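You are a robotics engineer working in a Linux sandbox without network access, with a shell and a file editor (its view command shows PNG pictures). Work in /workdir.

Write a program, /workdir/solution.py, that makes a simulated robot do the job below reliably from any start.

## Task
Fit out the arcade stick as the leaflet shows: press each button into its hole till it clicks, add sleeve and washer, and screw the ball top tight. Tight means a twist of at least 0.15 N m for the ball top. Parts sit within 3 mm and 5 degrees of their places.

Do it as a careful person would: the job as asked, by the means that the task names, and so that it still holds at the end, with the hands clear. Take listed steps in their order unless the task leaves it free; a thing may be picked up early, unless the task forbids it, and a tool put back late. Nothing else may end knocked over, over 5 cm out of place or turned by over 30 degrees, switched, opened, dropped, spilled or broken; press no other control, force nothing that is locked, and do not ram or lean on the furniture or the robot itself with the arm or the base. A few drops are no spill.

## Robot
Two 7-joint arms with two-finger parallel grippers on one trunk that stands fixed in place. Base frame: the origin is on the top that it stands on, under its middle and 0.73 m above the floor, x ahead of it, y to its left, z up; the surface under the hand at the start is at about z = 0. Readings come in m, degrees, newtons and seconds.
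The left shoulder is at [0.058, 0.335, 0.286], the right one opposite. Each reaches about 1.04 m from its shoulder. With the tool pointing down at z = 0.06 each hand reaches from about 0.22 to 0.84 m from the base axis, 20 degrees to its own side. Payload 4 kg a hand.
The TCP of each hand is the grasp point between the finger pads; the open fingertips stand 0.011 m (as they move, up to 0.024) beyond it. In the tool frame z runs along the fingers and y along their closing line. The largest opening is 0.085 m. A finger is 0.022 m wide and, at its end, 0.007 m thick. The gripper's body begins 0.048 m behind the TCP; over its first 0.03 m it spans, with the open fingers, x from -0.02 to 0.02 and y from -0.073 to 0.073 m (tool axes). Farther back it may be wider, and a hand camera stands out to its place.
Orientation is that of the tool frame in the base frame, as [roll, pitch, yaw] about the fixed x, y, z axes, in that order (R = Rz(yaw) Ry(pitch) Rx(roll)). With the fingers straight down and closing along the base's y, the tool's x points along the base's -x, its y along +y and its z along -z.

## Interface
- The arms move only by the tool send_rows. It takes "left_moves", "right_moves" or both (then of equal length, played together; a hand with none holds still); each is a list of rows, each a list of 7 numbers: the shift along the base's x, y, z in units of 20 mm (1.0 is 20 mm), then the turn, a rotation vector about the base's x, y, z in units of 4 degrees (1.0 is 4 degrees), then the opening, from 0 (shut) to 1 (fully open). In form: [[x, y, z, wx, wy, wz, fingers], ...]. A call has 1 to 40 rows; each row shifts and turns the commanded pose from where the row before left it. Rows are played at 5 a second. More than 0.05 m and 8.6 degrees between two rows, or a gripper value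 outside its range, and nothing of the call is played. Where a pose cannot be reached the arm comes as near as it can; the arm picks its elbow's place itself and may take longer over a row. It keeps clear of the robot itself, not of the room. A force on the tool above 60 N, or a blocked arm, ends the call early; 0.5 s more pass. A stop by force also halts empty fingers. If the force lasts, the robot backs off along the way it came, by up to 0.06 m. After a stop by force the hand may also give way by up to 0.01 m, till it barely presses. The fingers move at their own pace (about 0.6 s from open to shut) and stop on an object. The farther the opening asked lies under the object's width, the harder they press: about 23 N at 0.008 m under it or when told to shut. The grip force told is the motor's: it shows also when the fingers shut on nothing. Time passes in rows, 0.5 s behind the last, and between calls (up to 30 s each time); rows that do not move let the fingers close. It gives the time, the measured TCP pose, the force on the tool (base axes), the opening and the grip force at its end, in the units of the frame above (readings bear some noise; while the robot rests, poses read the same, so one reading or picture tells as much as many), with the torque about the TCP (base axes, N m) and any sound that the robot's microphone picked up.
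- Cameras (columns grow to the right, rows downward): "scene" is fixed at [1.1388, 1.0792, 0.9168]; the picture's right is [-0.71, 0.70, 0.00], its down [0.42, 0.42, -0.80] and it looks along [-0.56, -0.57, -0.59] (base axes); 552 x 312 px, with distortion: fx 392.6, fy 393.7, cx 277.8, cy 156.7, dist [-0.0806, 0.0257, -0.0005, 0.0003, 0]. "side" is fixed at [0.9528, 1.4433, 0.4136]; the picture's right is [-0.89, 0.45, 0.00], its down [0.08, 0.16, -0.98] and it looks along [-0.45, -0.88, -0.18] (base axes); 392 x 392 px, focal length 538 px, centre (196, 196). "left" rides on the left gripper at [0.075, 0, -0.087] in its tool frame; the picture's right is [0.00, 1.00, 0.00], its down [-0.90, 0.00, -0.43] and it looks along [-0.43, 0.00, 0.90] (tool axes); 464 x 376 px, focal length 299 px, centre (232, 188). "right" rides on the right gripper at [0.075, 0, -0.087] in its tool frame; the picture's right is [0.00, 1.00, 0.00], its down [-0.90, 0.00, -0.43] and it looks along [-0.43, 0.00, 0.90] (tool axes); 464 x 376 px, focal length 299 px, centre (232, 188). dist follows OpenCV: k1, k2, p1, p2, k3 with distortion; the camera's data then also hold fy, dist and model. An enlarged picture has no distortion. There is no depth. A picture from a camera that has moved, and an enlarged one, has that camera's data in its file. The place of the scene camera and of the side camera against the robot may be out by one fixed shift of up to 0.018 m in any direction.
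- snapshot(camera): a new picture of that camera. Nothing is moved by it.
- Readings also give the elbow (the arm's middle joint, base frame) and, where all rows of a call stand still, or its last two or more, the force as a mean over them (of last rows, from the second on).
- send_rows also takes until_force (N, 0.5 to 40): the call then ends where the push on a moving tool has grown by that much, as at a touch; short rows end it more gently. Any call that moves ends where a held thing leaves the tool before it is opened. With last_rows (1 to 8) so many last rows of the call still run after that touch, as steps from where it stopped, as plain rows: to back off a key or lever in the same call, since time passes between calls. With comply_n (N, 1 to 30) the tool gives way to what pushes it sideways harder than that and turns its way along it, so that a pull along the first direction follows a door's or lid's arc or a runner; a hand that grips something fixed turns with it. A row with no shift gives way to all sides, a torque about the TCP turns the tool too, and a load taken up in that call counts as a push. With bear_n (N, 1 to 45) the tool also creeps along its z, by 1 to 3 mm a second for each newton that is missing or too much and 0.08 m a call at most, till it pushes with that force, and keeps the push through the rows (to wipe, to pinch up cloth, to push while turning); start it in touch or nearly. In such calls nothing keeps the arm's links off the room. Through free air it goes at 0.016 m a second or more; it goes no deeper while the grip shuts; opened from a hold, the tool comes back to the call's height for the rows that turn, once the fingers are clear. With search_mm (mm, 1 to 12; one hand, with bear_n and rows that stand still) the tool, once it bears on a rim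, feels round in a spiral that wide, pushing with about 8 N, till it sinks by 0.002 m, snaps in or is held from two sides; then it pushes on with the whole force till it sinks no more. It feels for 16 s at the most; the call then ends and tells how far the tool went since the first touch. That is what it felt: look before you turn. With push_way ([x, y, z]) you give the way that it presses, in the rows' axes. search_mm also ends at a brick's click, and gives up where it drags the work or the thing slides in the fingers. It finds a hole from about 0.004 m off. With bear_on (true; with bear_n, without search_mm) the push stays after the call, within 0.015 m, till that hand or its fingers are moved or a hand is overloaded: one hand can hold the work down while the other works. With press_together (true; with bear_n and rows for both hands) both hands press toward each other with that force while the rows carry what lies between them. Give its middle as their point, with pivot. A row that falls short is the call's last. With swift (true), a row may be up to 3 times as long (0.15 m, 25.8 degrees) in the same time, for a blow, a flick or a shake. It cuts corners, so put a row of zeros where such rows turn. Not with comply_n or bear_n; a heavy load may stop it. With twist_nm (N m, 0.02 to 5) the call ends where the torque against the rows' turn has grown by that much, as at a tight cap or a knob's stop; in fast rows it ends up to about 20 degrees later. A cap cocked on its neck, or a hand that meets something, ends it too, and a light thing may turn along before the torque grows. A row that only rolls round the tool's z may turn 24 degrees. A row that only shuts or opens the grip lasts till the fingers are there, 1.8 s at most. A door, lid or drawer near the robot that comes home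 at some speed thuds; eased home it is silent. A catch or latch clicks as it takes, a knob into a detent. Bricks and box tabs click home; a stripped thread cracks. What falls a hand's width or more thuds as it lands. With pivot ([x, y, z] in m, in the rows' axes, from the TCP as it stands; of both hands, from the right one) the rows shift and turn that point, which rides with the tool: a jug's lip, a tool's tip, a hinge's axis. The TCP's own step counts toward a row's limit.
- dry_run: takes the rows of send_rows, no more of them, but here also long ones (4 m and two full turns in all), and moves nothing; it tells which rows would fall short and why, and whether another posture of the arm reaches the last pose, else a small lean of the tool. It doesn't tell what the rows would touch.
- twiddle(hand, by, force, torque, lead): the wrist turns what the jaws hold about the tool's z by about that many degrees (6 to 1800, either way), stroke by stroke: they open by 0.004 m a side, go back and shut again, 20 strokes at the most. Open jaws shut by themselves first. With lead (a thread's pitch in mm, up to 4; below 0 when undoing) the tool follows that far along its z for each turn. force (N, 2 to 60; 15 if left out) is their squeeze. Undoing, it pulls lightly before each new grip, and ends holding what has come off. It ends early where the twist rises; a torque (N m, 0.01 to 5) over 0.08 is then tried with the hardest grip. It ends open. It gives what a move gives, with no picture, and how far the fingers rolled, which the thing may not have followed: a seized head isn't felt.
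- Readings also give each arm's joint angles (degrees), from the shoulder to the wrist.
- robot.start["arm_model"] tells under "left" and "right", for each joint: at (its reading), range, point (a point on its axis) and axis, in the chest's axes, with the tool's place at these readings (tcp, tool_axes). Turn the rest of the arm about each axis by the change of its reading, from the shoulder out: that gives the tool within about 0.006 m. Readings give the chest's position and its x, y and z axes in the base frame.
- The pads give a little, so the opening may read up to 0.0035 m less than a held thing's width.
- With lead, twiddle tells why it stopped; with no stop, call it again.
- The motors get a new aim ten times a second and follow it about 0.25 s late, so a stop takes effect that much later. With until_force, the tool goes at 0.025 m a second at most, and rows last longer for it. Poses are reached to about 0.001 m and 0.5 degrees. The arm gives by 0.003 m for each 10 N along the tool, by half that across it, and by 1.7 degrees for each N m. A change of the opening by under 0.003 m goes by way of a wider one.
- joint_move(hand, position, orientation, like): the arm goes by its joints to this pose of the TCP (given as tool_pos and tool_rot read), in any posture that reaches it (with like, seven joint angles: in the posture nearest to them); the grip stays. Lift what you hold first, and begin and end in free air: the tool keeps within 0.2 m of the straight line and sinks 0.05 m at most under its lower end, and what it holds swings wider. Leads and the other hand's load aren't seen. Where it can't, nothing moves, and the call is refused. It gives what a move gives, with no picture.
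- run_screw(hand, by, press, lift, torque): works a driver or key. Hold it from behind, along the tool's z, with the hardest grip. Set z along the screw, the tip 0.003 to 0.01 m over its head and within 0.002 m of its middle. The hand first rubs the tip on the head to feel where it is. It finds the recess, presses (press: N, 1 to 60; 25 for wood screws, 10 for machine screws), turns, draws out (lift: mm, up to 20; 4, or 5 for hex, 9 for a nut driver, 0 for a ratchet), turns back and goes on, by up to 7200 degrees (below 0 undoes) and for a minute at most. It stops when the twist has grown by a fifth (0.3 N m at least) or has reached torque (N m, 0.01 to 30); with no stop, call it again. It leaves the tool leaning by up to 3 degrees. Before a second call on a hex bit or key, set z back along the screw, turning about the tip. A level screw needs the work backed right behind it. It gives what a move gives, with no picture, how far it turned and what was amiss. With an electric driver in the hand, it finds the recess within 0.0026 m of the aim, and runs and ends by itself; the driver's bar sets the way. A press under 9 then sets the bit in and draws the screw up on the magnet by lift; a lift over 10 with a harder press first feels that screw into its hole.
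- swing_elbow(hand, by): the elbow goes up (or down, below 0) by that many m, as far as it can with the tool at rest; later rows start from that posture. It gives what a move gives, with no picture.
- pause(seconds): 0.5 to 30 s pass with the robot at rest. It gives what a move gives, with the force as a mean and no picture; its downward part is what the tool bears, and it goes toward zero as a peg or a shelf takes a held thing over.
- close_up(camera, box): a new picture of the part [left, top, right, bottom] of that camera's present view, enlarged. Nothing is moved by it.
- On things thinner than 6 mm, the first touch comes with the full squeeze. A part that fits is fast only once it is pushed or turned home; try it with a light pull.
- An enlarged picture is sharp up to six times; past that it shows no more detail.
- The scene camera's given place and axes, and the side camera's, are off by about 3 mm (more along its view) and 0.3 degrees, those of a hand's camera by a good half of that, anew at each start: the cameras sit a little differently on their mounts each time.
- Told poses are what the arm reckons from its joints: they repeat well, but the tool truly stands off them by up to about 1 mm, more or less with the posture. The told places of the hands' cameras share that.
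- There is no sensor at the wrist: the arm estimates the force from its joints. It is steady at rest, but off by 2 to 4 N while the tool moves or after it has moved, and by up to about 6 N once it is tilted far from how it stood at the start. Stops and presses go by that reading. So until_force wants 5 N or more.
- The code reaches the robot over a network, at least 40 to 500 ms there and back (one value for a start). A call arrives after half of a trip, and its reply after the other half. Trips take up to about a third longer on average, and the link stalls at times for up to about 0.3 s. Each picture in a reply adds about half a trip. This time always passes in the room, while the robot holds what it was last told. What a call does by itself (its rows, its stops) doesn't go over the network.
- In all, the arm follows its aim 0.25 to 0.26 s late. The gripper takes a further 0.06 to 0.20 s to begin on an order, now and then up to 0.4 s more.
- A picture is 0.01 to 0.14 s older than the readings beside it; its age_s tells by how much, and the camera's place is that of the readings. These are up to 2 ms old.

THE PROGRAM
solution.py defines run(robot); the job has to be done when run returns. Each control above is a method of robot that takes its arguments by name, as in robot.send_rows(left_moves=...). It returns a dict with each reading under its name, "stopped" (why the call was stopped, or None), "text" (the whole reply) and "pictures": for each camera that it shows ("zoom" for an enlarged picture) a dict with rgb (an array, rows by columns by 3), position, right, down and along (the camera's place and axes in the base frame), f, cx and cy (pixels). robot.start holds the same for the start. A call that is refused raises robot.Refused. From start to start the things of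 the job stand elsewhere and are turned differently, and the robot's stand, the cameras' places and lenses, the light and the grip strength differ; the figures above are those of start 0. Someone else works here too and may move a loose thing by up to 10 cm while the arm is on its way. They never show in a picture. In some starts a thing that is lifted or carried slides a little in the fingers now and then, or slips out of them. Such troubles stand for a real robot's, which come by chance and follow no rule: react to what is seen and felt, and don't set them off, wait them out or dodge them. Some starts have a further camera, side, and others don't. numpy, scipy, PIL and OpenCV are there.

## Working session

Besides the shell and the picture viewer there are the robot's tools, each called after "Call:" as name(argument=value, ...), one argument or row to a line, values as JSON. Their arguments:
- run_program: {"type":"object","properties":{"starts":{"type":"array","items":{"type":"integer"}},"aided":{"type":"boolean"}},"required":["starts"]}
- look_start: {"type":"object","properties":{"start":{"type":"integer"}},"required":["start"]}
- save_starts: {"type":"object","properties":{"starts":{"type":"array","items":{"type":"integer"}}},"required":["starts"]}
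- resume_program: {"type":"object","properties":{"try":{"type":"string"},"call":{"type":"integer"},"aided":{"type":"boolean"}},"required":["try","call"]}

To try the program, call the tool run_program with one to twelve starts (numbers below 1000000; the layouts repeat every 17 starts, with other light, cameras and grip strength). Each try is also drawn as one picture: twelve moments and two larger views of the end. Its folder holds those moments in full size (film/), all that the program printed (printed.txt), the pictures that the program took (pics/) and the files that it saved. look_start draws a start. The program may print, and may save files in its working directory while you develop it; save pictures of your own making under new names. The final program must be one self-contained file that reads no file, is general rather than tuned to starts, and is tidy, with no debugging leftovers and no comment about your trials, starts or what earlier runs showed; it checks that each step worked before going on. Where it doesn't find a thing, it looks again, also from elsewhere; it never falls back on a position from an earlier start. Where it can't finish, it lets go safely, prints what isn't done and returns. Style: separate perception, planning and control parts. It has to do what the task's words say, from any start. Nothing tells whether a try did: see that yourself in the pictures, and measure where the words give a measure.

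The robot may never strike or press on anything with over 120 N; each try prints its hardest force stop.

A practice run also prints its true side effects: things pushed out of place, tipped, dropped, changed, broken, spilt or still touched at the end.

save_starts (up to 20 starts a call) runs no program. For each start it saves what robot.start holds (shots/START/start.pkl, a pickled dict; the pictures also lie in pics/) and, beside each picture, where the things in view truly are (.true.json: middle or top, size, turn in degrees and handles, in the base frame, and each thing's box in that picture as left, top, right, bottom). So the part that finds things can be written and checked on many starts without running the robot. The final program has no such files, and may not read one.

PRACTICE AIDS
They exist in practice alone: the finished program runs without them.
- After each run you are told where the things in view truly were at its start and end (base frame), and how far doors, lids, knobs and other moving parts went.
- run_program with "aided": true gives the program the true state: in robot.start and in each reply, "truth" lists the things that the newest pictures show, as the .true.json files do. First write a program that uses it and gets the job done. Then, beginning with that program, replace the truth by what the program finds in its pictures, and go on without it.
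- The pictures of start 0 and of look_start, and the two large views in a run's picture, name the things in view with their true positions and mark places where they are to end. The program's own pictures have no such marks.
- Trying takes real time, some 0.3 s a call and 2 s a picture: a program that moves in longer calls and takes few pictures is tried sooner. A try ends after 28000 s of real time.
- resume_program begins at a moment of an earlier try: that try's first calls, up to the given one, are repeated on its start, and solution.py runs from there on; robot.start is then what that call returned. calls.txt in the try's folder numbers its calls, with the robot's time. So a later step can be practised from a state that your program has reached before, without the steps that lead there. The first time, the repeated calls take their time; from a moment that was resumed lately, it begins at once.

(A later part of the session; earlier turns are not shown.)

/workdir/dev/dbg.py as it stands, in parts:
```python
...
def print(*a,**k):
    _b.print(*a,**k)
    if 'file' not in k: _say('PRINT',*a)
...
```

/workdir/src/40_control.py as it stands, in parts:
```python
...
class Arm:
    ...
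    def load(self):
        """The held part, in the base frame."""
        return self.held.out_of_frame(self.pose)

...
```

```bash
cd /workdir; cat dev/lg; cat dev/hooks.py; cat dev/dbg.py; cat dev/drop.py; ls runs | tail -30
```

```text
#!/bin/bash
# lg run pattern [before] [after] [occurrence]
f=/workdir/runs/$1/calls.log
n=$(grep -v "^[0-9]* \(snapshot\|close_up\)" $f | grep -n -- "$2" | sed -n "${5:-1}p" | cut -d: -f1)
python3 - "$f" $n ${3:-10} ${4:-10} <<'P'
import sys,re
f,n,b,a=sys.argv[1],*map(int,sys.argv[2:]); out=[]; last=''
for l in open(f):
    l=l.rstrip()
    if re.match(r'\d+ (snapshot|close_up)',l): last=l.split()[0]; continue
    l=re.sub(r' q \[.*?\]','',l); l=re.sub(r' +',' ',l).replace('send_rows','rows').replace('joint_move','jm').replace("'until_force': ",'uf')
    out.append(((last+l) if re.match(r' # (ident|held|case|place|hole)',l) else l)[:230])
print('\n'.join(out[max(0,n-1-b):n+a]))
P
# ---------------------------------------------------------------- dev hooks
import pickle, time as _time
np.set_printoptions(precision=4, suppress=True, linewidth=200)
NAMES = {'small start button':'start','shaft sleeve':'sleeve','dust washer':'washer','ball top':'ball'}
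def true_parts(truth):
    out=[]
    for t in truth:
        k = NAMES.get(t['name'], t['name'].split()[0] if 'push button' in t['name'] else None)
        if k: out.append((k,np.array(t['centre']),t['yaw'],t['tilt']))
    return out
def true_world(truth):
    w=World()
    for t in truth:
        if t['name']=='arcade stick case': w.case=Pose(np.r_[t['centre'][:2],PANEL_HEIGHT],turn([0,0,np.radians(t['yaw'])]))
        if t['name']=='project mat':
            R=turn([0,0,np.radians(t['yaw'])]); w.leaflet=Pose(np.r_[t['centre'][:2],0]+R@[0,0.176,0],R)
        if 't-shirt' in t['name']: w.shirt=np.array(t['corners'])[:,:2]
    if w.leaflet is None:
        t=[t for t in truth if t['name']=='dust washer'][0]; R=turn([0,0,np.radians(t['yaw'])])
        w.leaflet=Pose(np.r_[t['centre'][:2],0]+R@[-0.118,0.176-0.08,0],R)
    for k,c,yaw,tilt in true_parts(truth):
        s=SHAPES[k]; a=direction(yaw,tilt); w.loose.append(Part(k,c-a*(s.top+s.bottom)/2,a))
    return w
class Spy:
    def __init__(s,robot):
        s.r=robot; s.start=robot.start; s.Refused=robot.Refused; s.log=[]; s.n=0; s.last=robot.start; s.npic=0; s.t0=_time.time()
        s.f=open('calls.log','w'); s.truth=robot.start.get('truth')
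    def __getattr__(s,name):
        def call(**kw):
            s.n+=1; t=_time.time()
            try: r=getattr(s.r,name)(**kw)
            except s.Refused as e:
                print(s.n,name,'REFUSED',e,{k:(np.round(v,3).tolist() if k!='hand' and 'moves' not in k and k!='camera' else '') for k,v in kw.items()},file=s.f,flush=True); raise
            if 'left_tool_pos' in r: s.last=r
            if r.get('truth'): s.truth=r['truth']
            h=kw.get('hand') or ('left' if 'left_moves' in kw else 'right' if 'right_moves' in kw else kw.get('camera'))
            txt=' / '.join(l for l in r['text'].split('\n') if not l.startswith(('t:','left_','right_','chest','left joints','right joints'))).replace('the force on the tool changed by as much as was asked; the commanded pose now lies on the row\'s line, as far along as the tool got','TOUCH')
            if 'left_tool_pos' in r and h in('left','right'):
                print(s.n,name,h[0],'t',r['t'],r[h+'_tool_pos'],r[h+'_tool_rot'],'F',r[h+'_ft_force'],'gap',r[h+'_finger_gap'],'q',[round(x) for x in r[h+'_joint angles']],{k:v for k,v in kw.items() if k in('until_force','search_mm','by')} or '',txt,file=s.f,flush=True)
            else: print(s.n,name,h,txt[:200] if name=='dry_run' else '',file=s.f,flush=True)
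            for c,p in r.get('pictures',{}).items():
                cv2.imwrite(f'p{s.n:03d}.png',np.asarray(p['rgb'])[:,:,::-1])
                s.log.append(dict(n=s.n,cam=h,zoom=c=='zoom',pic={k:v for k,v in p.items() if k!='rgb'},reading={k:v for k,v in s.last.items() if k not in('pictures','truth','text','arm_model')},truth=s.truth,note=dict(NOTE)))
            return r
        return call
    def dump(s):
        pickle.dump(dict(start={k:v for k,v in s.start.items()},pics=s.log),open('log.pkl','wb'))
NOTE={}
# ---------------------------------------------------------------- dev tracing
import builtins as _b
def _say(*a): _b.print('   #',*a,file=SPY.f,flush=True)
def _fmt(p): return p and f"{p.kind} {(p.centre*1000).round(1)} ax {p.axis.round(3)} tilt {p.tilt:.1f} sc {p.score:.2f}"
def _overlay(view,parts):
    im=np.ascontiguousarray(np.clip(255*(view.rgb[:,:,::-1]/max(np.percentile(view.rgb,99),120))**0.8,0,255).astype(np.uint8))
    for p in parts:
        if p is None: continue
        for u,v in view.project(outline(p,view,0.0012)[0]): cv2.circle(im,(int(u*16),int(v*16)),12,(0,255,255) if p.kind!='yellow' else (255,0,0),-1,cv2.LINE_AA,4)
    cv2.imwrite(f'o{SPY.n:03d}.jpg',im)
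def _truth(p):
    if p is None or not SPY.truth: return ''
    t=[t for t in true_parts(SPY.truth) if t[0]==p.kind]
    if not t: return ''
    t=min(t,key=lambda t:length(t[1]-p.middle)); return f"| err {((p.middle-t[1])*1000).round(1)} true tilt {t[3]}"
def _wrap(name,after):
    f=globals()[name]
    def g(*a,**k):
        t=_time.process_time(); r=f(*a,**k); after(r,a,_time.process_time()-t); return r
    globals()[name]=g
_wrap('identify_part',lambda r,a,t:(_say('identify',a[1],(a[2]*1000).round(),'->',_fmt(r),_truth(r)),_overlay(a[0],[r])))
_wrap('match_held',lambda r,a,t:(_say('held',_fmt(a[1]),'->',_fmt(r),_truth(r and r.out_of_frame(a[0].tool))),_overlay(a[0],[r and r.out_of_frame(a[0].tool)])))
_wrap('find_hole',lambda r,a,t:(_say('hole',r),_overlay(a[0],[a[1]])))
_wrap('fit_case',lambda r,a,t:_say('case',(r[0].p*1000).round(1),np.degrees(rotvec_of(r[0].R)).round(2),'moved',((r[0].p-a[1].p)*1000).round(1),'share %.2f'%r[2],*(('mount',(r[1][:3]*1000).round(2),np.degrees(r[1][3:]).round(2)) if len(a[0])>1 else ())))
_wrap('plan_pick',lambda r,a,t:_say('plan_pick',_fmt(a[2]),'lean<=',a[3],'->',r and ('cost %.1f clear %.1f'%(r[0].reach.cost,r[0].reach.clearance*1000),'lean',round(angle_between(r[0].held.axis,-UP)),'low',r[0].low),'cpu %.1f'%t))
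_wrap('plan_route',lambda r,a,t:(r is None or t>1) and _say('route',r and len(r),'cpu %.1f'%t))
def _method(cls,name,after=None):
    f=getattr(cls,name)
    def g(self,*a,**k):
        _say('>>',name,*[x if isinstance(x,tuple) else '' for x in a]); r=f(self,*a,**k)
        if after: after(self,r,a)
        return r
    setattr(cls,name,g)
for _n in('approach','pick','put_down','carry','leave_in_place','press','look_at_place','twist','screw','attempt','withdraw'): _method(Job,_n)
_method(Job,'insert',lambda s,r,a:_say('inserted',r,'height %.1f'%(1000*s.height())))
for _n in('search','calibrate','locate_case','inspect_ball','inspect_sleeve'): _method(Lookout,_n)
_mp=match_part
def _cp(self,step,f=Lookout.check_place):
    global match_part
    def m(view,*a):
        r=_mp(view,*a); _overlay(view,[r]); return r
    match_part=m
    try: r=f(self,step)
    finally: match_part=_mp
    _say('place',_fmt(r),'offset',r and (self.world.home(step).frame.to_local(r.centre)*1000).round(1),_truth(r)); return r
Lookout.check_place=_cp
def print(*a,**k):
    _b.print(*a,**k)
    if 'file' not in k: _say('PRINT',*a)
_run=run
def run(robot):
    global SPY
    SPY=Spy(robot)
    try: _run(SPY)
    finally:
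        SPY.dump(); _b.print('calls',SPY.n,'t',SPY.last['t'],'cpu',round(_time.process_time()))
_wrap('refine_leaflet',lambda r,a,t:_say('leaflet moved',(a[1].to_local(r.p)*1000).round(),np.degrees(rotvec_of(r.R@a[1].R.T))[2].round(1),'at',r.to_world(LEAFLET_TOP/2).round(3)))
# dev: let each part fall once, to practise the recovery
SEARCHES_PER_STEP=2
_carry=Job.carry; _dropped=set()
def _drop(self,step):
    if step in _dropped: return _carry(self,step)
    _dropped.add(step); arm=self.arm; w=self.world
    rng=np.random.default_rng([self.done,int(abs(w.case.p[0])*1e6),int(abs(SPY.start['left_tool_pos'][0])*1e4)])
    for _ in range(30):
        l=rng.uniform(-1,1,2)*(CASE_HALF+0.035)
        if step[0]=='start' and l[0]>-0.03 and abs(l[1])<0.07 and l[0]<0.13: continue
        p=w.case.to_world([*l,0])*[1,1,0]+0.16*UP
        R=spin(UP,np.radians(np.arange(0,360,30)))@arm.pose.R
        rs=rank_reaches(self.rig.obstacles(arm),arm.q,np.tile(p,(len(R),1)),R,np.zeros(3),arm.spheres,need=0.01)
        if rs: break
    self.rig.travel(arm,[r.hover for r in rs])
    a=rng.uniform(0,6.3); sh=[0.5*np.cos(a),0.5*np.sin(a),0]; tw=list(rng.uniform(-1.3,1.3,2))+[0]
    SPY.send_rows(**{arm.name+'_moves':[[*map(float,sh+tw),0.0]]*2+[[*map(float,sh+tw),1.0]]*3+[[0.]*6+[1.]]*3})
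    arm.reading=SPY.send_rows(**{arm.name+'_moves':[[0.]*6+[0.]]*4}); arm.aim=arm.pose; arm.opening=0.0
    raise Slipped('DROP at %s, slipped out'%(l*1000).round())
Job.carry=_drop
_take=Job.take_step
def _goon(self,step):
    n=SPY.n; ok=_take(self,step)
    print('== step',self.done+1,step[0],'ok' if ok else 'FAILED','calls',SPY.n-n)
    if not ok:
        if self.arm.held is not None: return False
        self.lost_at=None
        if len(self.world.fitted)==self.done: self.world.fitted.append(Part(step[0],np.array([0.1,0,-0.03]),UP))
    return True
Job.take_step=_goon
009_start27
009_start28
009_start31
010_start8
011_start14
011_start5
011_start7
011_start8
012_start5
013_start5
014_start5
015_start18
015_start22
015_start7
016_start18
016_start7
017_start35
017_start36
017_start37
017_start40
017_start45
017_start46
018_start38
018_start42
018_start43
018_start44
018_start47
018_start49
018_start50
018_start51
```

```bash
cd /workdir; cat src/20_view.py src/22_edges.py src/26_scene.py
```

```text
# ======================================================================================
# Perception
# ======================================================================================

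class View:
    """A picture with its camera. For a hand's camera, tool and gap tell where the fingers are."""

    def __init__(self, picture, mount=np.zeros(6), tool=None, gap=None):
        self.picture, self.tool, self.gap = picture, tool, gap
        self.rgb = np.asarray(picture["rgb"], np.float32)
        self.focal = np.array([picture["f"], picture.get("fy", picture["f"])])
        self.centre = np.array([picture["cx"], picture["cy"]]) - 0.5
        self.distortion = picture.get("dist")
        self.size = np.array(self.rgb.shape[1::-1])
        self.hidden_below = -np.inf     # for a look at a part that is sunk into the panel
        self.remount(mount)

    def remount(self, mount):
        """Corrects the told place of the camera by a shift and a turn in its own axes."""
        told = np.array([self.picture[k] for k in ("right", "down", "along")])
        self.eye = self.picture["position"] + mount[:3] @ told
        self.axes = turn(mount[3:]) @ told

    def depth(self, points):
        return (points - self.eye) @ self.axes[2]

    def project(self, points):
        x = (np.asarray(points) - self.eye) @ self.axes.T
        flat = x[..., :2] / np.maximum(x[..., 2:], 1e-3)
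        if self.distortion is not None:
            r2 = np.minimum(np.sum(flat ** 2, -1, keepdims=True), 1.5)
            flat = flat * (1 + self.distortion[0] * r2 + self.distortion[1] * r2 ** 2)
        return self.centre + self.focal * flat

    def rays(self, pixels):
        flat = (np.asarray(pixels) - self.centre) / self.focal
        return self.axes[2] + flat @ self.axes[:2]

    def on_plane(self, pixels, point, normal=UP):
        rays = self.rays(pixels)
        return self.eye + rays * (((point - self.eye) @ normal) / (rays @ normal))[..., None]

    def inside(self, pixels, border=1.0):
        return ((pixels >= border) & (pixels <= self.size - 1 - border)).all(-1)

    def behind_fingers(self, points, pad=0.0):
        if self.tool is None:
            return np.zeros(np.shape(points)[:-1], bool)
        eye = self.tool.to_local(self.eye)
        way = self.tool.to_local(points) - eye + 1e-9
        hidden = np.zeros(way.shape[:-1], bool)
        for low, high in finger_boxes(self.gap):
            a, b = (low - pad - eye) / way, (high + pad - eye) / way
            hidden |= np.minimum(a, b).max(-1) < np.minimum(np.maximum(a, b).min(-1), 1)
        return hidden

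    def sees(self, points, pad=0.0):
        return ((self.depth(points) > 0.03) & self.inside(self.project(points))
                & (points[..., 2] > self.hidden_below) & ~self.behind_fingers(points, pad))

    def pixel_width(self, point):
        return self.depth(point) / self.focal[0]

    @cached_property
    def pixels(self):
        return np.stack(np.meshgrid(np.arange(self.size[0]), np.arange(self.size[1])), -1)

    @cached_property
    def open_pixels(self):
        """1 where the fingers leave the view free, else 0."""
        hidden = self.behind_fingers(self.eye + 0.3 * self.rays(self.pixels[2::4, 2::4]), 0.003)
        return cv2.resize((~hidden).astype(np.float32), tuple(self.size), interpolation=cv2.INTER_NEAREST)

    def read(self, image, points):
        """Values of an image of this view where the points show; 0 where they don't."""
        pixels = self.project(points)
        return sample(image * self.open_pixels, pixels) * (self.inside(pixels) & (self.depth(points) > 0.05))

    @cached_property
    def slopes(self):
        return colour_slopes(self.rgb, 1.0)

    @cached_property
    def grain(self):
        """The slope that noise and texture reach."""
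        return 0.004 + 1.5 * np.median(length(np.concatenate(self.slopes, 2)))


def sample(image, pixels):
    """Values of an image at pixel places given as an array of shape (..., 2)."""
    flat = np.asarray(pixels, np.float32).reshape(-1, 2)
    count = len(flat)
    flat = np.resize(flat, (count // 1024 + 1, 1024, 2)) if count else np.zeros((1, 1024, 2), np.float32)
    values = cv2.remap(image, flat[..., 0], flat[..., 1], cv2.INTER_LINEAR, borderMode=cv2.BORDER_REPLICATE)
    return values.reshape((-1,) + image.shape[2:])[:count].reshape(np.shape(pixels)[:-1] + image.shape[2:])


def circle(centre, axis, radius, spacing):
    """Points on a circle, and its tangents there."""
    angles = np.linspace(0, 2 * np.pi, max(12, int(2 * np.pi * radius / spacing)), endpoint=False)
    out = np.column_stack([np.cos(angles), np.sin(angles)]) @ frame_about(axis)[:, :2].T
    return centre + radius * out, np.cross(axis, out)


def behind_part(points, eye, part, shrink=0.0001):
    """Which points the part hides from the eye."""
    if part.shape is BALL:
        return segment_distance(part.centre, points, eye) < BALL.radius - shrink
    start, way = part.frame.to_local(points), (eye - points) @ part.frame.R + 1e-9
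    nearest = -np.sum(start[:, :2] * way[:, :2], 1) / np.sum(way[:, :2] ** 2, 1)
    hidden = np.zeros(len(points), bool)
    for a, b in part.shape.walls:
        ends = np.sort((np.array([a[1] + 2e-5, b[1] - 2e-5]) - start[:, 2:]) / way[:, 2:])
        t = np.clip(nearest, np.maximum(ends[:, 0], 0), ends[:, 1])
        hidden |= (t >= 0) & (t < 1) & (length(start[:, :2] + t[:, None] * way[:, :2]) < min(a[0], b[0]) - shrink)
    return hidden


def outline(part, view, spacing):
    """Points and tangents of the edges of a part that the view can see."""
    to_eye = view.eye - part.centre
    if part.shape is BALL:
        share = BALL.radius / length(to_eye)
        pieces = [circle(part.centre + to_eye * share ** 2, unit(to_eye), BALL.radius * np.sqrt(1 - share ** 2), spacing)]
    else:
        pieces = [circle(part.centre + h * part.axis, part.axis, r, spacing) for r, h in part.shape.rims]
        across = to_eye - part.axis * (to_eye @ part.axis)
        for (r, low), (other_r, high) in part.shape.walls:
            if r == other_r and high - low > 0.002 and length(across) > 3 * r:
                foreshortened = (high - low) * length(across) / length(to_eye)
                heights = np.linspace(low, high, int(foreshortened / spacing) + 2)[1:-1, None]
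                share = r / length(across)
                for side in (-1, 1):
                    out = share * unit(across) + side * np.sqrt(1 - share ** 2) * np.cross(part.axis, unit(across))
                    pieces.append((part.centre + r * out + heights * part.axis, np.tile(part.axis, (len(heights), 1))))
    points, tangents = (np.concatenate(x) for x in zip(*pieces))
    seen = ~behind_part(points, view.eye, part) & view.sees(points, 0.001)
    return points[seen], tangents[seen]


def colour_slopes(rgb, blur):
    """Slopes along x and y of the three colours, on a scale on which shade makes little difference."""
    image = cv2.GaussianBlur(np.log(rgb + 14), (0, 0), blur)
    grey = image.mean(2, keepdims=True)
    image = grey + 2 * (image - grey)
    return [cv2.Sobel(image, -1, *order, scale=1 / 8) for order in ((1, 0), (0, 1))]


def across_edges(view, points, tangents, offsets):
    """For each point on a curve: the direction across the curve, and the pixels at these offsets along it."""
    normals = unit(np.cross(points - view.eye, tangents))
    return normals, view.project(points[:, None] + offsets[:, None] * normals[:, None])


def shown_length(view, points, tangents):
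    return length(np.cross(unit(points - view.eye), tangents))


def nearest_peaks(strength, offsets, floor):
    """For each row of strengths: the offset of the peak that best fits, and how far to trust it."""
    left, middle, right = strength[:, :-2], strength[:, 1:-1], strength[:, 2:]
    trust = np.where((middle > left) & (middle >= right), middle ** 2 / (middle ** 2 + floor ** 2), 0)
    merit = trust * np.abs(middle) ** 0.25 * np.exp(-1.5 * (offsets[1:-1] / offsets[-1]) ** 2)
    best = np.arange(len(strength)), merit.argmax(1)
    left, middle, right = left[best], middle[best], right[best]
    fraction = np.clip(0.5 * (right - left) / np.maximum(2 * middle - left - right, 1e-9), -0.5, 0.5)
    return offsets[1:-1][best[1]] + fraction * (offsets[1] - offsets[0]), trust[best] * (middle > 0)


def robust_step(jacobian, misses, trust, scale, prior, drift):
    """A least-squares step that heeds large misses little and keeps the sum of steps near zero."""
    step = np.zeros(len(prior))
    for _ in range(4):
        weights = trust / (1 + ((misses - jacobian @ step) / scale) ** 2) / (3 * scale) ** 2
        normal = (jacobian.T * weights) @ jacobian + np.diag(prior ** -2.0)
        step = np.linalg.solve(normal, jacobian.T @ (weights * misses) - drift / prior ** 2)
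    return step


def edge_misses(view, points, tangents, width):
    """How far the nearest colour edge lies from each point of a curve."""
    offsets = np.linspace(-width, width, 25)
    normals, pixels = across_edges(view, points, tangents, offsets)
    way = unit(pixels[:, -1] - pixels[:, 0])[:, None, None]
    gx, gy = (sample(slope, pixels) for slope in view.slopes)
    across, along = (np.sum(g ** 2, -1) for g in (gx * way[..., 0] + gy * way[..., 1],
                                                   gy * way[..., 0] - gx * way[..., 1]))
    misses, trust = nearest_peaks(np.sqrt(np.maximum(across - 3 * along, 0)), offsets, view.grain)
    return normals, misses, trust


def refine_part(views, part, widths=(1.6, 1.2, 0.8, 0.6, 0.4), slack=0.006, tilt_slack=0.15):
    """Moves a part till its edges lie on those in the pictures. Widths are search ranges in mm."""
    drift, prior = np.zeros(6), np.repeat([slack, tilt_slack], 3)
    for width in np.array(widths) / 1000:
        rows = []
        for view in views:
            points, tangents = outline(part, view, 0.001)
            if len(points) > 20:
                normals, misses, trust = edge_misses(view, points, tangents, width)
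                rows.append(np.column_stack([normals, np.cross(points - part.centre, normals), misses, trust,
                                             shown_length(view, points, tangents)]))
        if not rows:
            return Part(part.kind, part.centre, part.axis)
        rows = np.concatenate(rows)
        step = robust_step(rows[:, :6], rows[:, 6], rows[:, 7] * rows[:, 8], width / 3, prior, drift)
        drift += step
        part = Part(part.kind, part.centre + step[:3], turn(step[3:]) @ part.axis)
    hits = rows[:, 7] * np.exp(-((rows[:, 6] - rows[:, :6] @ step) / 0.00025) ** 2)
    part.score, part.shown = np.average(hits, weights=rows[:, 8]), rows[:, 8].sum() / len(views)
    return part


def place_pattern(evidence, grid, points, weights, yaws):
    """Tries a pattern of weighted points all over a grid at these yaws (degrees).

    evidence(points) gives what the pictures show at points in space. Returns (score, pose) for each yaw.
    """
    cell = grid[1, 0, 0] - grid[0, 0, 0]
    margin = int(length(points[:, :2]).max() / cell) + 2
    heights, layer = np.unique(points[:, 2].round(4), return_inverse=True)
    layers = [np.pad(evidence(grid + z * UP).astype(np.float32), margin) for z in heights]
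    rows, columns = grid.shape[:2]
    found = []
    for yaw in yaws:
        R = turn(np.radians(yaw) * UP)
        score = np.zeros((rows, columns), np.float32)
        for k, (i, j), weight in zip(layer, np.rint((points @ R.T)[:, :2] / cell).astype(int) + margin, weights):
            cv2.scaleAdd(layers[k][i:i + rows, j:j + columns], float(weight), score, score)
        found.append((score.max() / np.abs(weights).sum(), Pose(grid.reshape(-1, 3)[score.argmax()], R)))
    return sorted(found, key=lambda pair: -pair[0])


def contrast(view, fine, coarse, full):
    """Brightness against the surroundings, from -1 to 1; a ratio of exp(full) counts in full."""
    grey = np.log(view.rgb.min(2) + 10)
    return np.clip((cv2.GaussianBlur(grey, (0, 0), fine) - cv2.GaussianBlur(grey, (0, 0), coarse)) / full, -1, 1)


def leaflet_pattern(across, up):
    """Points on the leaflet, in its frame, so many mm apart, and how much brighter than the mean it is there."""
    u, v = (x.ravel() for x in np.meshgrid(np.arange(10, 420, across), np.arange(12, 260, up)))
    dark = sum(darkness * ((u > left) & (u < right) & (v > low) & (v < high))
               for left, right, low, high, darkness in LEAFLET_DRAWINGS)
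    return (np.outer(u - 210, [1, 0, 0]) + np.outer(v, unit(LEAFLET_TOP))) / 1000, dark.mean() - dark


def find_leaflet(views):
    """The leaflet's rough frame, from its dark drawings on white, or None."""
    images = [contrast(view, 1.5, 14, 0.25) for view in views]

    def evidence(where):
        return sum(view.read(image, where) for view, image in zip(views, images))

    found = place_pattern(evidence, table_grid((-0.1, -0.7), (1.1, 1.0), 0.008), *leaflet_pattern(16, 18),
                          range(-180, 1, 3))
    score, pose = found[0]
    rival = next(s for s, other in found if angle_between(other.R[:, 0], pose.R[:, 0]) > 25)
    return pose if score > 0.25 and score > 1.25 * rival else None


def refine_leaflet(view, frame):
    """The leaflet's frame near a rough one, from a closer picture."""
    points, weights = leaflet_pattern(9, 9)
    pixel = view.pixel_width(frame.p)
    image = contrast(view, 0.003 / pixel, 0.04 / pixel, 0.4)
    for reach, twist in ((0.045, 0.12), (0.008, 0.03)):
        shifts = table_grid((-reach, -reach), (1.01 * reach, 1.01 * reach), reach / 8).reshape(-1, 3)
        turns = spin(UP, np.linspace(-twist, twist, 7)) @ frame.R
        scores = np.array([view.read(image, frame.p + shifts[:, None] + points @ R.T) @ weights for R in turns])
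        i, j = np.unravel_index(scores.argmax(), scores.shape)
        frame = Pose(frame.p + shifts[j], turns[i])
    return frame


def ring_points(spacing):
    """Points and tangents on the printed rings, in the case's frame, but not where two rings meet."""
    points, tangents = (np.concatenate(x) for x in zip(*(circle(np.r_[x, y, 0], UP, r, spacing) for x, y, r in RINGS)))
    apart = np.abs(length(points[:, None, :2] - RINGS[:, :2]) - RINGS[:, 2])
    keep = np.sort(apart, 1)[:, 1] > 0.003
    return points[keep], tangents[keep]


def guess_case(view):
    """Rough frames of the case, from the white lines on its dark panel; the best first."""
    rings = ring_points(0.008)[0]
    rim = np.concatenate([np.linspace(a, b, 16) for a, b in (((-1, -1), (1, -1)), ((1, -1), (1, 1)),
                                                              ((1, 1), (-1, 1)), ((-1, 1), (-1, -1)))])
    flat = np.concatenate([rings[:, :2], rim * (CASE_HALF - 0.002), rim * (CASE_HALF - 0.009),
                           np.repeat(RINGS[2:, :2], 3, 0) + np.tile([[0.008, 0], [-0.004, 0.007], [-0.004, -0.007]], (8, 1))])
    weights = np.r_[np.ones(len(rings) + len(rim)), -np.ones(len(rim)), np.full(24, -2.0)]
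    image = contrast(view, 1.5, 6, 0.3)
    below = view.on_plane(view.centre, PANEL_HEIGHT * UP)
    found = place_pattern(lambda where: view.read(image, where), table_grid(below - 0.36, below + 0.36, 0.003),
                          np.column_stack([flat, np.full(len(flat), PANEL_HEIGHT)]), weights, range(0, 360, 3))
    rival = next(pair for pair in found if angle_between(pair[1].R[:, 0], found[0][1].R[:, 0]) > 20)
    return [(score, pose.shifted(PANEL_HEIGHT * UP)) for score, pose in (found[0], rival)]


def ring_misses(view, case, width, covers):
    """How far the white rings lie from where the case's frame puts them; covers are parts that may hide them."""
    points, tangents = ring_points(0.002)
    points, tangents = case.to_world(points), tangents @ case.R.T
    seen = view.sees(points, 0.003)
    for part in covers:
        seen &= ~behind_part(points, view.eye, part, -0.0006)
    offsets = np.linspace(-width - 0.001, width + 0.001, 29)
    normals, pixels = across_edges(view, points[seen], tangents[seen], offsets)
    pixel = view.pixel_width(case.p)
    lines = sample(contrast(view, max(0.7, 0.0003 / pixel), max(2.0, 0.0012 / pixel), 2.0), pixels)
    return (points[seen], normals, *nearest_peaks(lines, offsets, 0.02))


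# How far a fit may move the case (shift and turn) and the camera on its mount (shift and turn).
FINDING = np.array([0.01, 0.01, 0.003, 0.03, 0.03, 0.1] + [1e-7] * 6)
TRACKING = np.array([0.004, 0.004, 0.0006, 0.003, 0.003, 0.01] + [1e-7] * 6)
CALIBRATING = np.r_[FINDING[:6], [0.002] * 3, [0.004] * 3]


def fit_case(views, case, mount, prior, covers=(), widths=(4, 3, 2, 1, 0.6)):
    """Moves the case, and the camera's mount if the prior lets it, till the rings lie on those in the pictures.

    Returns the case's frame, the mount and the share of the rings that was found.
    """
    drift = np.zeros(12)
    for width in np.array(widths) / 1000:
        rows = []
        for view in views:
            view.remount(mount)
            points, normals, misses, trust = ring_misses(view, case, width, covers)
            rows.append(np.column_stack([normals, np.cross(points - case.p, normals), -normals @ view.axes.T,
                                         np.cross(points - view.eye, normals) @ view.axes.T, misses, trust]))
        rows = np.concatenate(rows)
        if len(rows) < (16 if prior is TRACKING else 100):
            return case, mount, 0.0
        step = robust_step(rows[:, :12], rows[:, 12], rows[:, 13], width / 4, prior, drift)
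        drift += step
        case, mount = Pose(case.p + step[:3], turn(step[3:6]) @ case.R), mount + step[6:]
    return case, mount, np.mean(rows[:, 13] * (np.abs(rows[:, 12] - rows[:, :12] @ step) < 0.0004))


def find_case(view, mount):
    """The case's frame, if the picture shows its panel, else None."""
    for score, guess in guess_case(view):
        if score > 0.38:
            case, _, share = fit_case([view], guess, mount, FINDING)
            if share > 0.45:
                return case
    return None


def map_table(view):
    """Masks on the grid TABLE: where cloth lies, where none does, and where the table is plain, hence level."""
    seen = view.sees(TABLE, 0.006) & (view.depth(TABLE) < 0.6)
    rgb = sample(cv2.GaussianBlur(view.rgb, (0, 0), 1.0), view.project(TABLE))
    cloth, saturation = ndimage.binary_opening((hue_map(rgb, *CLOTH_HUE) > 0.5) & seen, iterations=5), hsv(rgb)[1]
    if cloth.any():
        tinted = (hue_map(rgb, *CLOTH_HUE[:2], np.median(saturation[cloth]) - 0.11) > 0.5) & seen
        cloth = ndimage.binary_dilation(cloth, iterations=15, mask=ndimage.binary_opening(tinted))
        cloth = ndimage.binary_fill_holes(ndimage.binary_closing(cloth, iterations=3))
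        cloth &= cloth.sum() * CELL ** 2 < Heap.AREAS[1]
    bare = seen & ~cloth & (cloth.any() | (saturation < CLOTH_HUE[2] - 0.1))
    slope = length(np.concatenate(colour_slopes(rgb, 0.5), 2))
    plain = seen & (slope < 0.06) & ~ndimage.binary_dilation(cloth, iterations=8)
    return cloth, bare, ndimage.binary_erosion(plain, np.ones((11, 11)))
```

```bash
cd /workdir; for r in 018_start42 018_start43 018_start44 018_start47 018_start49 018_start50 018_start51; do echo == $r; grep -E "Step 11|step 11" runs/$r/printed.txt | sort | uniq -c | sort -rn | head -8; done; dev/lg 018_start42 "Step 11 (washer): the fingers did not" 25 5 1
```

```text
== 018_start42
      7 Step 11 (washer): the fingers did not close on the part.
      6 Step 11 (washer): the part is not where it was.
      1 Step 11 (washer): the part was not found.
      1 Step 11 (washer): no arm can get hold of the part.
      1 Step 11 (washer): DROP at [ 129. -104.], slipped out.
      1 == step 11 washer FAILED calls 546
== 018_start43
      1 Step 11 (washer): the part is not where it was.
      1 Step 11 (washer): DROP at [-50. 102.], slipped out.
      1 == step 11 washer ok calls 62
== 018_start44
== 018_start47
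      6 Step 11 (washer): the part is not where it was.
      5 Step 11 (washer): the fingers did not close on the part.
      2 Step 11 (washer): the part was not found.
      2 Step 11 (washer): no arm can get hold of the part.
      1 Step 11 (washer): DROP at [-13. -84.], slipped out.
      1 == step 11 washer FAILED calls 518
== 018_start49
     11 Step 11 (washer): the part is not where it was.
      2 Step 11 (washer): the fingers did not close on the part.
      2 Step 11 (washer): no arm can get hold of the part.
      1 Step 11 (washer): DROP at [-125.   20.], slipped out.
      1 == step 11 washer FAILED calls 345
== 018_start50
      8 Step 11 (washer): the part is not where it was.
      7 Step 11 (washer): no arm can get hold of the part.
      1 Step 11 (washer): DROP at [100.  59.], slipped out.
      1 == step 11 washer FAILED calls 356
== 018_start51
      9 Step 11 (washer): the part is not where it was.
      5 Step 11 (washer): no arm can get hold of the part.
      1 Step 11 (washer): the fingers did not close on the part.
      1 Step 11 (washer): DROP at [-86.  98.], slipped out.
      1 == step 11 washer FAILED calls 493
1271 rows l t 2131.7 [0.3799, 0.3373, 0.2489] [180.0, -25.7, -59.9] F [-1.0, -1.1, 0.7] gap 0.0
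1272 rows l t 2133.6 [0.3799, 0.3373, 0.2489] [180.0, -25.8, -59.9] F [-1.6, -1.0, 0.8] gap 0.0851
1274 # identify washer [370. 293. 69.] -> washer [376.7 299.5 59. ] ax [0.159 0.049 0.986] tilt 9.6 sc 0.81 | err [-0.3 -0.5 0. ] true tilt 2
 # >> approach ('washer', 0, 0.001)
 # plan_pick washer [376.7 299.5 59. ] ax [0.159 0.049 0.986] tilt 9.6 sc 0.81 lean<= 20 -> [] cpu 0.0
 # plan_pick washer [376.7 299.5 59. ] ax [0.159 0.049 0.986] tilt 9.6 sc 0.81 lean<= 20 -> [] cpu 0.0
 # plan_pick washer [376.7 299.5 59. ] ax [0.159 0.049 0.986] tilt 9.6 sc 0.81 lean<= 90 -> [] cpu 0.0
 # plan_pick washer [376.7 299.5 59. ] ax [0.159 0.049 0.986] tilt 9.6 sc 0.81 lean<= 90 -> [] cpu 0.0
1275 jm l t 2139.9 [0.3763, 0.2991, 0.1293] [-179.9, 0.1, -170.0] F [-2.4, 0.6, 1.4] gap 0.0851
1276 rows l t 2141.0 [0.3764, 0.2994, 0.1295] [-179.9, 0.2, -169.9] F [-2.1, 0.8, 0.5] gap 0.0851
1277 # identify washer [377. 300. 59.] -> washer [376.8 299.8 58.3] ax [-0.047 0.033 0.998] tilt 3.3 sc 0.73 | err [-0.2 -0.2 -0.7] true tilt 2
1279 # identify sleeve [385. 356. 20.] -> None
 # plan_pick washer [376.8 299.8 58.3] ax [0. 0. 1.] tilt 0.0 sc 0.73 lean<= 20 -> [] cpu 0.0
 # plan_pick washer [376.8 299.8 58.3] ax [0. 0. 1.] tilt 0.0 sc 0.73 lean<= 20 -> [] cpu 0.0
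 # plan_pick washer [376.8 299.8 58.3] ax [0. 0. 1.] tilt 0.0 sc 0.73 lean<= 90 -> [] cpu 0.0
 # plan_pick washer [376.8 299.8 58.3] ax [0. 0. 1.] tilt 0.0 sc 0.73 lean<= 90 -> [] cpu 0.0
1280 jm l t 2146.1 [0.3769, 0.2997, 0.1289] [179.9, 0.0, -140.1] F [-1.9, 0.0, 0.4] gap 0.0851
1281 rows l t 2147.3 [0.377, 0.2997, 0.1287] [179.9, -0.1, -140.1] F [-2.1, 0.0, 1.0] gap 0.0851
 # >> pick
1282 rows l t 2148.9 [0.377, 0.2997, 0.1286] [179.9, -0.1, -140.1] F [-2.5, -0.4, 1.4] gap 0.049
1283 rows l t 2151.6 [0.3765, 0.2992, 0.0865] [179.9, -0.1, -140.1] F [-0.7, -1.0, -0.3] gap 0.049 {uf7.0}
1284 rows l t 2154.2 [0.3769, 0.2994, 0.0788] [-179.9, 0.0, -140.1] F [-0.9, 0.0, 3.0] gap 0.0498 {uf6.0}
1285 rows l t 2155.9 [0.3801, 0.2969, 0.0819] [-179.2, 0.4, -139.8] F [1.8, -4.3, 12.6] gap 0.0015
1286 rows l t 2158.2 [0.38, 0.2969, 0.0819] [-179.2, 0.3, -139.8] F [-1.7, -0.1, -0.4] gap 0.0486
1287 rows l t 2160.0 [0.3766, 0.2993, 0.1288] [-179.9, 0.0, -139.9] F [-2.5, -0.7, 0.7] gap 0.0486
 # PRINT Step 11 (washer): the fingers did not close on the part.
 # >> attempt ('washer', 0, 0.001)
 # >> search
1288 jm l t 2163.0 [0.3926, 0.3276, 0.2492] [180.0, -26.2, -119.9] F [-1.8, 0.2, -0.3] gap 0.0486
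1289 rows l t 2164.0 [0.3927, 0.3275, 0.249] [179.9, -26.1, -119.9] F [-2.2, 0.2, -0.8] gap 0.0486
1290 rows l t 2165.7 [0.3927, 0.3276, 0.249] [179.9, -26.1, -119.9] F [-1.5, 0.6, -1.0] gap 0.0851
```

```bash
cd /workdir; python3 - <<'P'
import json,glob
f=sorted(glob.glob('shots/*/pics/*.true.json'))[0]
d=json.load(open(f))
for t in (d if isinstance(d,list) else d.get('things',d)):
    print({k:v for k,v in t.items() if k!='box'})
P
```

```text
{'name': 'arcade stick case', 'centre': [0.559, 0.412, 0.05], 'size': [0.29, 0.196, 0.087], 'yaw': -121.0, 'tilt': 0, 'foot_top_z': [0.006, 0.093]}
{'name': 'shaft sleeve', 'centre': [0.202, 0.105, 0.022], 'size': [0.013, 0.013, 0.032], 'yaw': -111.0, 'tilt': 0, 'foot_top_z': [0.006, 0.038]}
{'name': 'dust washer', 'centre': [0.422, 0.146, 0.016], 'size': [0.036, 0.036, 0.002], 'yaw': -135.0, 'tilt': 0, 'foot_top_z': [0.015, 0.017]}
{'name': 'small start button', 'centre': [0.168, 0.223, 0.022], 'size': [0.027, 0.027, 0.032], 'yaw': -9.0, 'tilt': 0, 'foot_top_z': [0.006, 0.038]}
{'name': 'red push button', 'centre': [0.101, 0.04, 0.016], 'size': [0.033, 0.033, 0.032], 'yaw': -163.0, 'tilt': 0, 'foot_top_z': [0.0, 0.032]}
{'name': 'yellow push button', 'centre': [0.38, 0.052, 0.022], 'size': [0.033, 0.033, 0.032], 'yaw': 136.0, 'tilt': 0, 'foot_top_z': [0.006, 0.038]}
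{'name': 'green push button', 'centre': [0.135, 0.236, 0.016], 'size': [0.033, 0.033, 0.032], 'yaw': -148.0, 'tilt': 85, 'foot_top_z': [-0.005, 0.036]}
{'name': 'blue push button', 'centre': [0.28, 0.249, 0.022], 'size': [0.033, 0.033, 0.032], 'yaw': 165.0, 'tilt': 0, 'foot_top_z': [0.006, 0.038]}
{'name': 'white push button', 'centre': [0.346, 0.228, 0.022], 'size': [0.033, 0.033, 0.032], 'yaw': -118.0, 'tilt': 0, 'foot_top_z': [0.006, 0.038]}
{'name': 'blue push button', 'centre': [0.289, 0.349, 0.022], 'size': [0.033, 0.033, 0.032], 'yaw': 134.0, 'tilt': 0, 'foot_top_z': [0.006, 0.038]}
{'name': 'red push button', 'centre': [0.324, -0.04, 0.022], 'size': [0.033, 0.033, 0.032], 'yaw': -144.0, 'tilt': 0, 'foot_top_z': [0.006, 0.038]}
{'name': 'yellow push button', 'centre': [0.269, 0.132, 0.022], 'size': [0.033, 0.033, 0.032], 'yaw': -102.0, 'tilt': 0, 'foot_top_z': [0.006, 0.038]}
{'name': 'ball top', 'centre': [0.226, 0.035, 0.023], 'size': [0.033, 0.033, 0.033], 'yaw': 78.0, 'tilt': 0, 'foot_top_z': [0.006, 0.039]}
{'name': 'orange t-shirt', 'centre': [0.155, -0.108, 0.032], 'corners': [[0.256, -0.07, 0.002], [0.034, -0.088, 0.004], [0.047, -0.143, 0.004], [0.271, -0.158, 0.008]], 'top_z': 0.111, 'own_corners': [[0.102, -0.167, 0.001], [0.147, -0.11, 0.001], [0.259, -0.143, 0.001], [0.062, -0.092, 0.001]], 'lies_open': 0.2, 'neck': [0.23, -0.065, 0.005]}
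{'name': 'project mat', 'centre': [0.449, 0.286, 0.008], 'size': [0.72, 0.32, 0.015], 'yaw': -135.0, 'tilt': 0, 'foot_top_z': [0.0, 0.015]}
```

```bash
cd /workdir; for r in runs/01[5678]_*; do grep -H -B3 "left the tool" $r/calls.log 2>/dev/null | grep -v "^--" | grep -E "left the tool" | cut -c1-150; done; for r in runs/01[5678]_*; do grep -H "slipped out of the fingers" $r/printed.txt; done; ls runs/017_start35 | head -20; ls runs/017_start35/film | head
```

```text
runs/017_start37/calls.log:254 send_rows l t 394.0 [0.3419, 0.3706, 0.1309] [-179.8, 0.1, 70.0] F [-0.4, 1.8, 1.5] gap 0.0 q [-52, 23, -55, 129, 29, 4
runs/017_start45/calls.log:66 joint_move l t 103.9 [0.3001, 0.3067, 0.161] [179.0, -7.9, -138.7] F [2.9, 1.3, 2.0] gap 0.0 q [115, -35, 91, 131, 34, 5
runs/017_start45/calls.log:160 joint_move l t 253.5 [0.3681, 0.2392, 0.1638] [-179.8, -0.2, -7.8] F [1.6, -0.2, 3.5] gap 0.0 q [60, 18, 55, 123, -20, 
runs/017_start45/calls.log:575 joint_move l t 952.4 [0.307, 0.1518, 0.1687] [-177.3, 3.0, -54.8] F [0.2, 1.9, 1.9] gap 0.0 q [-15, 35, -79, 120, 42, 6
runs/017_start46/calls.log:368 joint_move l t 570.0 [0.503, 0.1941, 0.169] [179.2, -1.1, -45.1] F [1.4, 1.2, 0.8] gap 0.0 q [-130, -40, -120, 94, -39,
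runs/018_start47/calls.log:116 send_rows l t 180.3 [0.2726, -0.0362, 0.1442] [179.5, -25.3, 15.4] F [-0.7, -0.7, 0.3] gap 0.0 q [52, 33, -37, 109, -12
runs/018_start47/calls.log:202 joint_move l t 314.2 [0.4085, 0.1337, 0.1603] [179.9, 0.1, 69.9] F [-1.8, 0.3, 1.3] gap 0.0 q [-13, 40, -67, 107, -138,
runs/018_start47/calls.log:263 joint_move l t 395.5 [0.4964, 0.2935, 0.1613] [-179.8, 0.2, 58.1] F [-1.9, 2.1, -0.5] gap 0.0 q [-34, 43, -64, 99, -138
runs/018_start47/calls.log:567 send_rows l t 886.2 [0.1768, 0.1329, 0.0773] [180.0, -57.0, -156.0] F [-2.1, 1.7, 0.4] gap 0.0 q [-25, 74, -62, 121, 20
runs/018_start47/calls.log:876 send_rows l t 1385.7 [0.5519, 0.1359, 0.1292] [157.8, -25.6, -89.0] F [-0.8, 0.7, 1.3] gap 0.0 q [5, 53, -3, 66, -24, 8
runs/018_start50/calls.log:270 joint_move l t 447.8 [0.362, 0.3617, 0.189] [178.6, 20.8, -44.3] F [-0.2, 0.9, -1.0] gap 0.0 q [-8, 22, -18, 109, 18, 7
runs/018_start50/calls.log:2841 send_rows l t 4751.5 [0.4014, 0.2673, 0.0298] [-179.9, -0.4, -69.7] F [-0.8, 2.1, -1.3] gap 0.0 q [10, 34, 0, 125, -1,
runs/017_start37/printed.txt:Step 6 (white): the part slipped out of the fingers.
runs/017_start45/printed.txt:Step 1 (start): the part slipped out of the fingers.
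runs/017_start45/printed.txt:Step 3 (yellow): the part slipped out of the fingers.
runs/017_start45/printed.txt:Step 12 (ball): the part slipped out of the fingers.
runs/017_start46/printed.txt:Step 9 (yellow): the part slipped out of the fingers.
runs/018_start38/printed.txt:Step 1 (start): the part slipped out of the fingers.
runs/018_start47/printed.txt:Step 1 (start): the part slipped out of the fingers.
runs/018_start47/printed.txt:Step 2 (red): the part slipped out of the fingers.
runs/018_start47/printed.txt:Step 3 (yellow): the part slipped out of the fingers.
runs/018_start47/printed.txt:Step 6 (white): the part slipped out of the fingers.
runs/018_start47/printed.txt:Step 9 (yellow): the part slipped out of the fingers.
runs/018_start50/printed.txt:Step 3 (yellow): the part slipped out of the fingers.
calls.log
calls.txt
film
film.png
log.pkl
o021.jpg
o022.jpg
o023.jpg
o024.jpg
o025.jpg
o026.jpg
o030.jpg
o031.jpg
o032.jpg
o033.jpg
o034.jpg
o035.jpg
o036.jpg
o040.jpg
o047.jpg
00_0s.png
01_35s.png
02_71s.png
03_112s.png
04_162s.png
05_227s.png
06_354s.png
07_488s.png
08_637s.png
09_749s.png
```

```bash
cd /workdir; grep -n "identify washer\|identify sleeve.*-> washer" runs/017_start35/calls.log | head; grep -n "identify washer\|identify sleeve.*-> washer" runs/018_start4[279]/calls.log | cut -c1-200 | awk 'NR%3==0' | head -70
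```

```text
34:   # identify sleeve [445. 270.  20.] -> washer [446.2 251.7  14.8] ax [-0.002  0.008  1.   ] tilt 0.5 sc 0.77 | err [ 1.2 -0.3 -1.2] true tilt 0
82:   # identify washer [252. 156.  20.] -> None 
114:   # identify washer [250. 162.  20.] -> None 
554:   # identify washer [512. -29.  20.] -> None 
725:   # identify washer [446. 252.  15.] -> washer [444.2 252.9  15.5] ax [-0.     0.003  1.   ] tilt 0.2 sc 0.83 | err [-0.8  0.9 -0.5] true tilt 0
runs/018_start42/calls.log:901:   # identify washer [487. 373.  69.] -> None 
runs/018_start42/calls.log:1020:   # identify sleeve [467. 125.  20.] -> washer [455.7 108.   12.4] ax [0.011 0.011 1.   ] tilt 0.9 sc 0.77 | err [-1.3 -3.  -3.6] true tilt 0
runs/018_start42/calls.log:1685:   # identify sleeve [471. 114.  20.] -> washer [457.5 112.5  14.7] ax [-0.097  0.101  0.99 ] tilt 8.1 sc 0.83 | err [-0.5 -0.5 -1.3] true tilt 0
runs/018_start42/calls.log:1912:   # identify washer [457. 112.  14.] -> washer [457.5 112.5  16.2] ax [0.006 0.003 1.   ] tilt 0.4 sc 0.76 | err [-0.5 -0.5  0.2] true tilt 0
runs/018_start42/calls.log:1971:   # identify washer [446. 244.  69.] -> None 
runs/018_start42/calls.log:1980:   # identify washer [444. 276.  69.] -> None 
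runs/018_start42/calls.log:2017:   # identify washer [437. 278.  69.] -> None 
runs/018_start42/calls.log:2026:   # identify washer [457. 453.  69.] -> washer [451.8 461.6  62.3] ax [-0.783  0.402  0.475] tilt 61.6 sc 0.64 | err [ 77.8 154.6   3.3] true tilt 178
runs/018_start42/calls.log:2044:   # identify washer [444. 446.  69.] -> None 
runs/018_start42/calls.log:2056:   # identify washer [441. 271.  69.] -> None 
runs/018_start42/calls.log:2071:   # identify washer [372. 312.  20.] -> None 
runs/018_start42/calls.log:2080:   # identify washer [365. 314.  69.] -> washer [373.4 306.3  57.7] ax [-0.012  0.023  1.   ] tilt 1.5 sc 0.73 | err [-0.6 -0.7 -1.3] true tilt 178
runs/018_start42/calls.log:2113:   # identify washer [516. 211.  69.] -> None 
runs/018_start42/calls.log:2125:   # identify washer [439. 273.  69.] -> None 
runs/018_start42/calls.log:2143:   # identify washer [444. 279.  69.] -> None 
runs/018_start42/calls.log:2172:   # identify washer [ 273. -442.   21.] -> None 
runs/018_start42/calls.log:2192:   # identify washer [479. 231.  69.] -> washer [487.4 221.9  76.8] ax [-0.418 -0.807  0.416] tilt 65.4 sc 0.68 | err [112.4 -87.1  17.8] true tilt 2
runs/018_start42/calls.log:2211:   # identify washer [444. 277.  69.] -> None 
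runs/018_start42/calls.log:2221:   # identify washer [490. 221.  77.] -> None 
runs/018_start42/calls.log:2236:   # identify washer [437. 407.  69.] -> None 
runs/018_start42/calls.log:2251:   # identify washer [ 49. -60.  20.] -> None 
runs/018_start42/calls.log:2273:   # identify washer [ 266. -199.   20.] -> None 
runs/018_start42/calls.log:2282:   # identify washer [ -94. -209.   20.] -> None 
runs/018_start42/calls.log:2306:   # identify washer [-145.  -40.   20.] -> None 
runs/018_start42/calls.log:2321:   # identify washer [19.  5. 20.] -> washer [-1.9 -0.2  2.3] ax [-0.812  0.001  0.583] tilt 54.3 sc 0.86 | err [-376.9 -309.2  -56.7] true tilt 2
runs/018_start42/calls.log:2330:   # identify washer [-125.  -28.   20.] -> washer [-139.9  -37.6   -1.7] ax [ 0.397  0.217 -0.892] tilt 153.1 sc 0.65 | err [-514.9 -346.6  -60.7] true tilt 2
runs/018_start42/calls.log:2345:   # identify washer [515. 528.  20.] -> washer [516.7 515.4   4.7] ax [-0.419 -0.805  0.419] tilt 65.2 sc 0.83 | err [141.7 206.4 -54.3] true tilt 2
runs/018_start42/calls.log:2358:   # identify washer [ 150. -194.   20.] -> None 
runs/018_start42/calls.log:2374:   # identify washer [36.  7. 20.] -> None 
runs/018_start42/calls.log:2396:   # identify washer [447. 276.  69.] -> None 
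runs/018_start42/calls.log:2405:   # identify washer [-37. -11.  20.] -> None 
runs/018_start42/calls.log:2414:   # identify washer [-42. -65.  20.] -> None 
runs/018_start42/calls.log:2437:   # identify washer [437. 270.  69.] -> None 
runs/018_start42/calls.log:2449:   # identify washer [-111.  -27.   20.] -> washer [-123.2  -42.4   -1.3] ax [ 0.467  0.031 -0.883] tilt 152.1 sc 0.67 | err [-498.2 -351.4  -60.3] true tilt 2
runs/018_start42/calls.log:2488:   # identify washer [443. 254.  69.] -> None 
runs/018_start42/calls.log:2500:   # identify washer [442. 269.  69.] -> None 
runs/018_start42/calls.log:2512:   # identify washer [-161.  -46.   20.] -> None 
runs/018_start42/calls.log:2524:   # identify washer [630. 443.  69.] -> None 
runs/018_start42/calls.log:2536:   # identify washer [781. 255.  20.] -> washer [768.1 261.6  21.2] ax [ 0.924  0.273 -0.268] tilt 105.5 sc 0.72 | err [393.1 -52.4 -36.8] true tilt 2
runs/018_start42/calls.log:2568:   # identify washer [19.  1. 20.] -> washer [-2.  14.8  2.1] ax [ 0.815 -0.005 -0.579] tilt 125.4 sc 0.86 | err [-377.  -299.2  -55.9] true tilt 2
runs/018_start42/calls.log:2580:   # identify washer [364. 308.  69.] -> washer [375.3 314.4  56.8] ax [-0.033  0.01   0.999] tilt 2.0 sc 0.71 | err [ 0.3  0.4 -1.2] true tilt 2
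runs/018_start42/calls.log:2608:   # identify washer [375. 314.  58.] -> washer [375.2 313.8  57.9] ax [-0.025  0.01   1.   ] tilt 1.5 sc 0.77 | err [ 0.2 -0.2 -0.1] true tilt 2
runs/018_start42/calls.log:2640:   # identify washer [582. 337.  69.] -> None 
runs/018_start42/calls.log:2655:   # identify washer [19.  5. 20.] -> washer [ 1.2 13.4  6.7] ax [-0.816  0.003  0.578] tilt 54.7 sc 0.82 | err [-240.8 -371.6    5.7] true tilt 180
runs/018_start42/calls.log:2667:   # identify washer [366. 288.  69.] -> None 
runs/018_start42/calls.log:2705:   # identify washer [240. 384.  20.] -> washer [242.7 386.7   1. ] ax [0.087 0.041 0.995] tilt 5.5 sc 0.83 | err [-0.3 -0.3 -0. ] true tilt 180
runs/018_start42/calls.log:2743:   # identify washer [445. 276.  69.] -> None 
runs/018_start42/calls.log:2753:   # identify washer [487. 222.  77.] -> None 
runs/018_start47/calls.log:309:   # identify washer [198. 106.  20.] -> None 
runs/018_start47/calls.log:447:   # identify washer [320. 126.  20.] -> None 
runs/018_start47/calls.log:1567:   # identify washer [419.  75.  16.] -> washer [420.6  75.2  17. ] ax [0.029 0.012 0.999] tilt 1.8 sc 0.75 | err [-1.4 -0.8  1. ] true tilt 0
runs/018_start47/calls.log:1598:   # identify washer [410. 171.  69.] -> None 
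runs/018_start47/calls.log:1613:   # identify washer [ 269. -165.   20.] -> None 
runs/018_start47/calls.log:1640:   # identify washer [-14.  23.  20.] -> None 
runs/018_start47/calls.log:1650:   # identify washer [366. 401.  69.] -> None 
runs/018_start47/calls.log:1669:   # identify washer [451. 212.  69.] -> None 
runs/018_start47/calls.log:1678:   # identify washer [491. 173.  69.] -> washer [495.6 161.2  62.1] ax [-0.461  0.848 -0.262] tilt 105.2 sc 0.63 | err [198.6 -71.8  55.1] true tilt 180
runs/018_start47/calls.log:1697:   # identify washer [400. 202.  69.] -> None 
runs/018_start47/calls.log:1709:   # identify washer [405. 181.  69.] -> None 
runs/018_start47/calls.log:1734:   # identify washer [ 138. -219.   20.] -> None 
runs/018_start47/calls.log:1749:   # identify washer [442. 124.  20.] -> None 
runs/018_start47/calls.log:1769:   # identify washer [295. 232.   8.] -> washer [295.7 232.5   8.4] ax [-0.02  -0.014  1.   ] tilt 1.4 sc 0.74 | err [-1.3 -0.5  1.4] true tilt 180
runs/018_start47/calls.log:1792:   # identify washer [357. 266.  69.] -> None 
runs/018_start47/calls.log:1810:   # identify washer [ 59. -52.  20.] -> washer [ 45.3 -59.8  20.9] ax [-0.002 -0.928  0.372] tilt 68.2 sc 0.67 | err [-252.7 -291.8   13.9] true tilt 180
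runs/018_start47/calls.log:1831:   # identify washer [-147.   26.   20.] -> None 
runs/018_start47/calls.log:1844:   # identify washer [295. 233.   9.] -> washer [296.9 232.    8.1] ax [-0.016 -0.02   1.   ] tilt 1.5 sc 0.73 | err [-1.1  0.   1.1] true tilt 180
runs/018_start47/calls.log:1870:   # identify washer [357. 266.  69.] -> None 
runs/018_start47/calls.log:1891:   # identify washer [118. 304.  20.] -> None 
runs/018_start47/calls.log:1906:   # identify washer [741. 219.  20.] -> None 
runs/018_start47/calls.log:1919:   # identify washer [-136. -308.   20.] -> washer [-124.4 -309.2    5.6] ax [-0.639 -0.646  0.418] tilt 65.3 sc 0.67 | err [-422.4 -541.2   -1.4] true tilt 180
```

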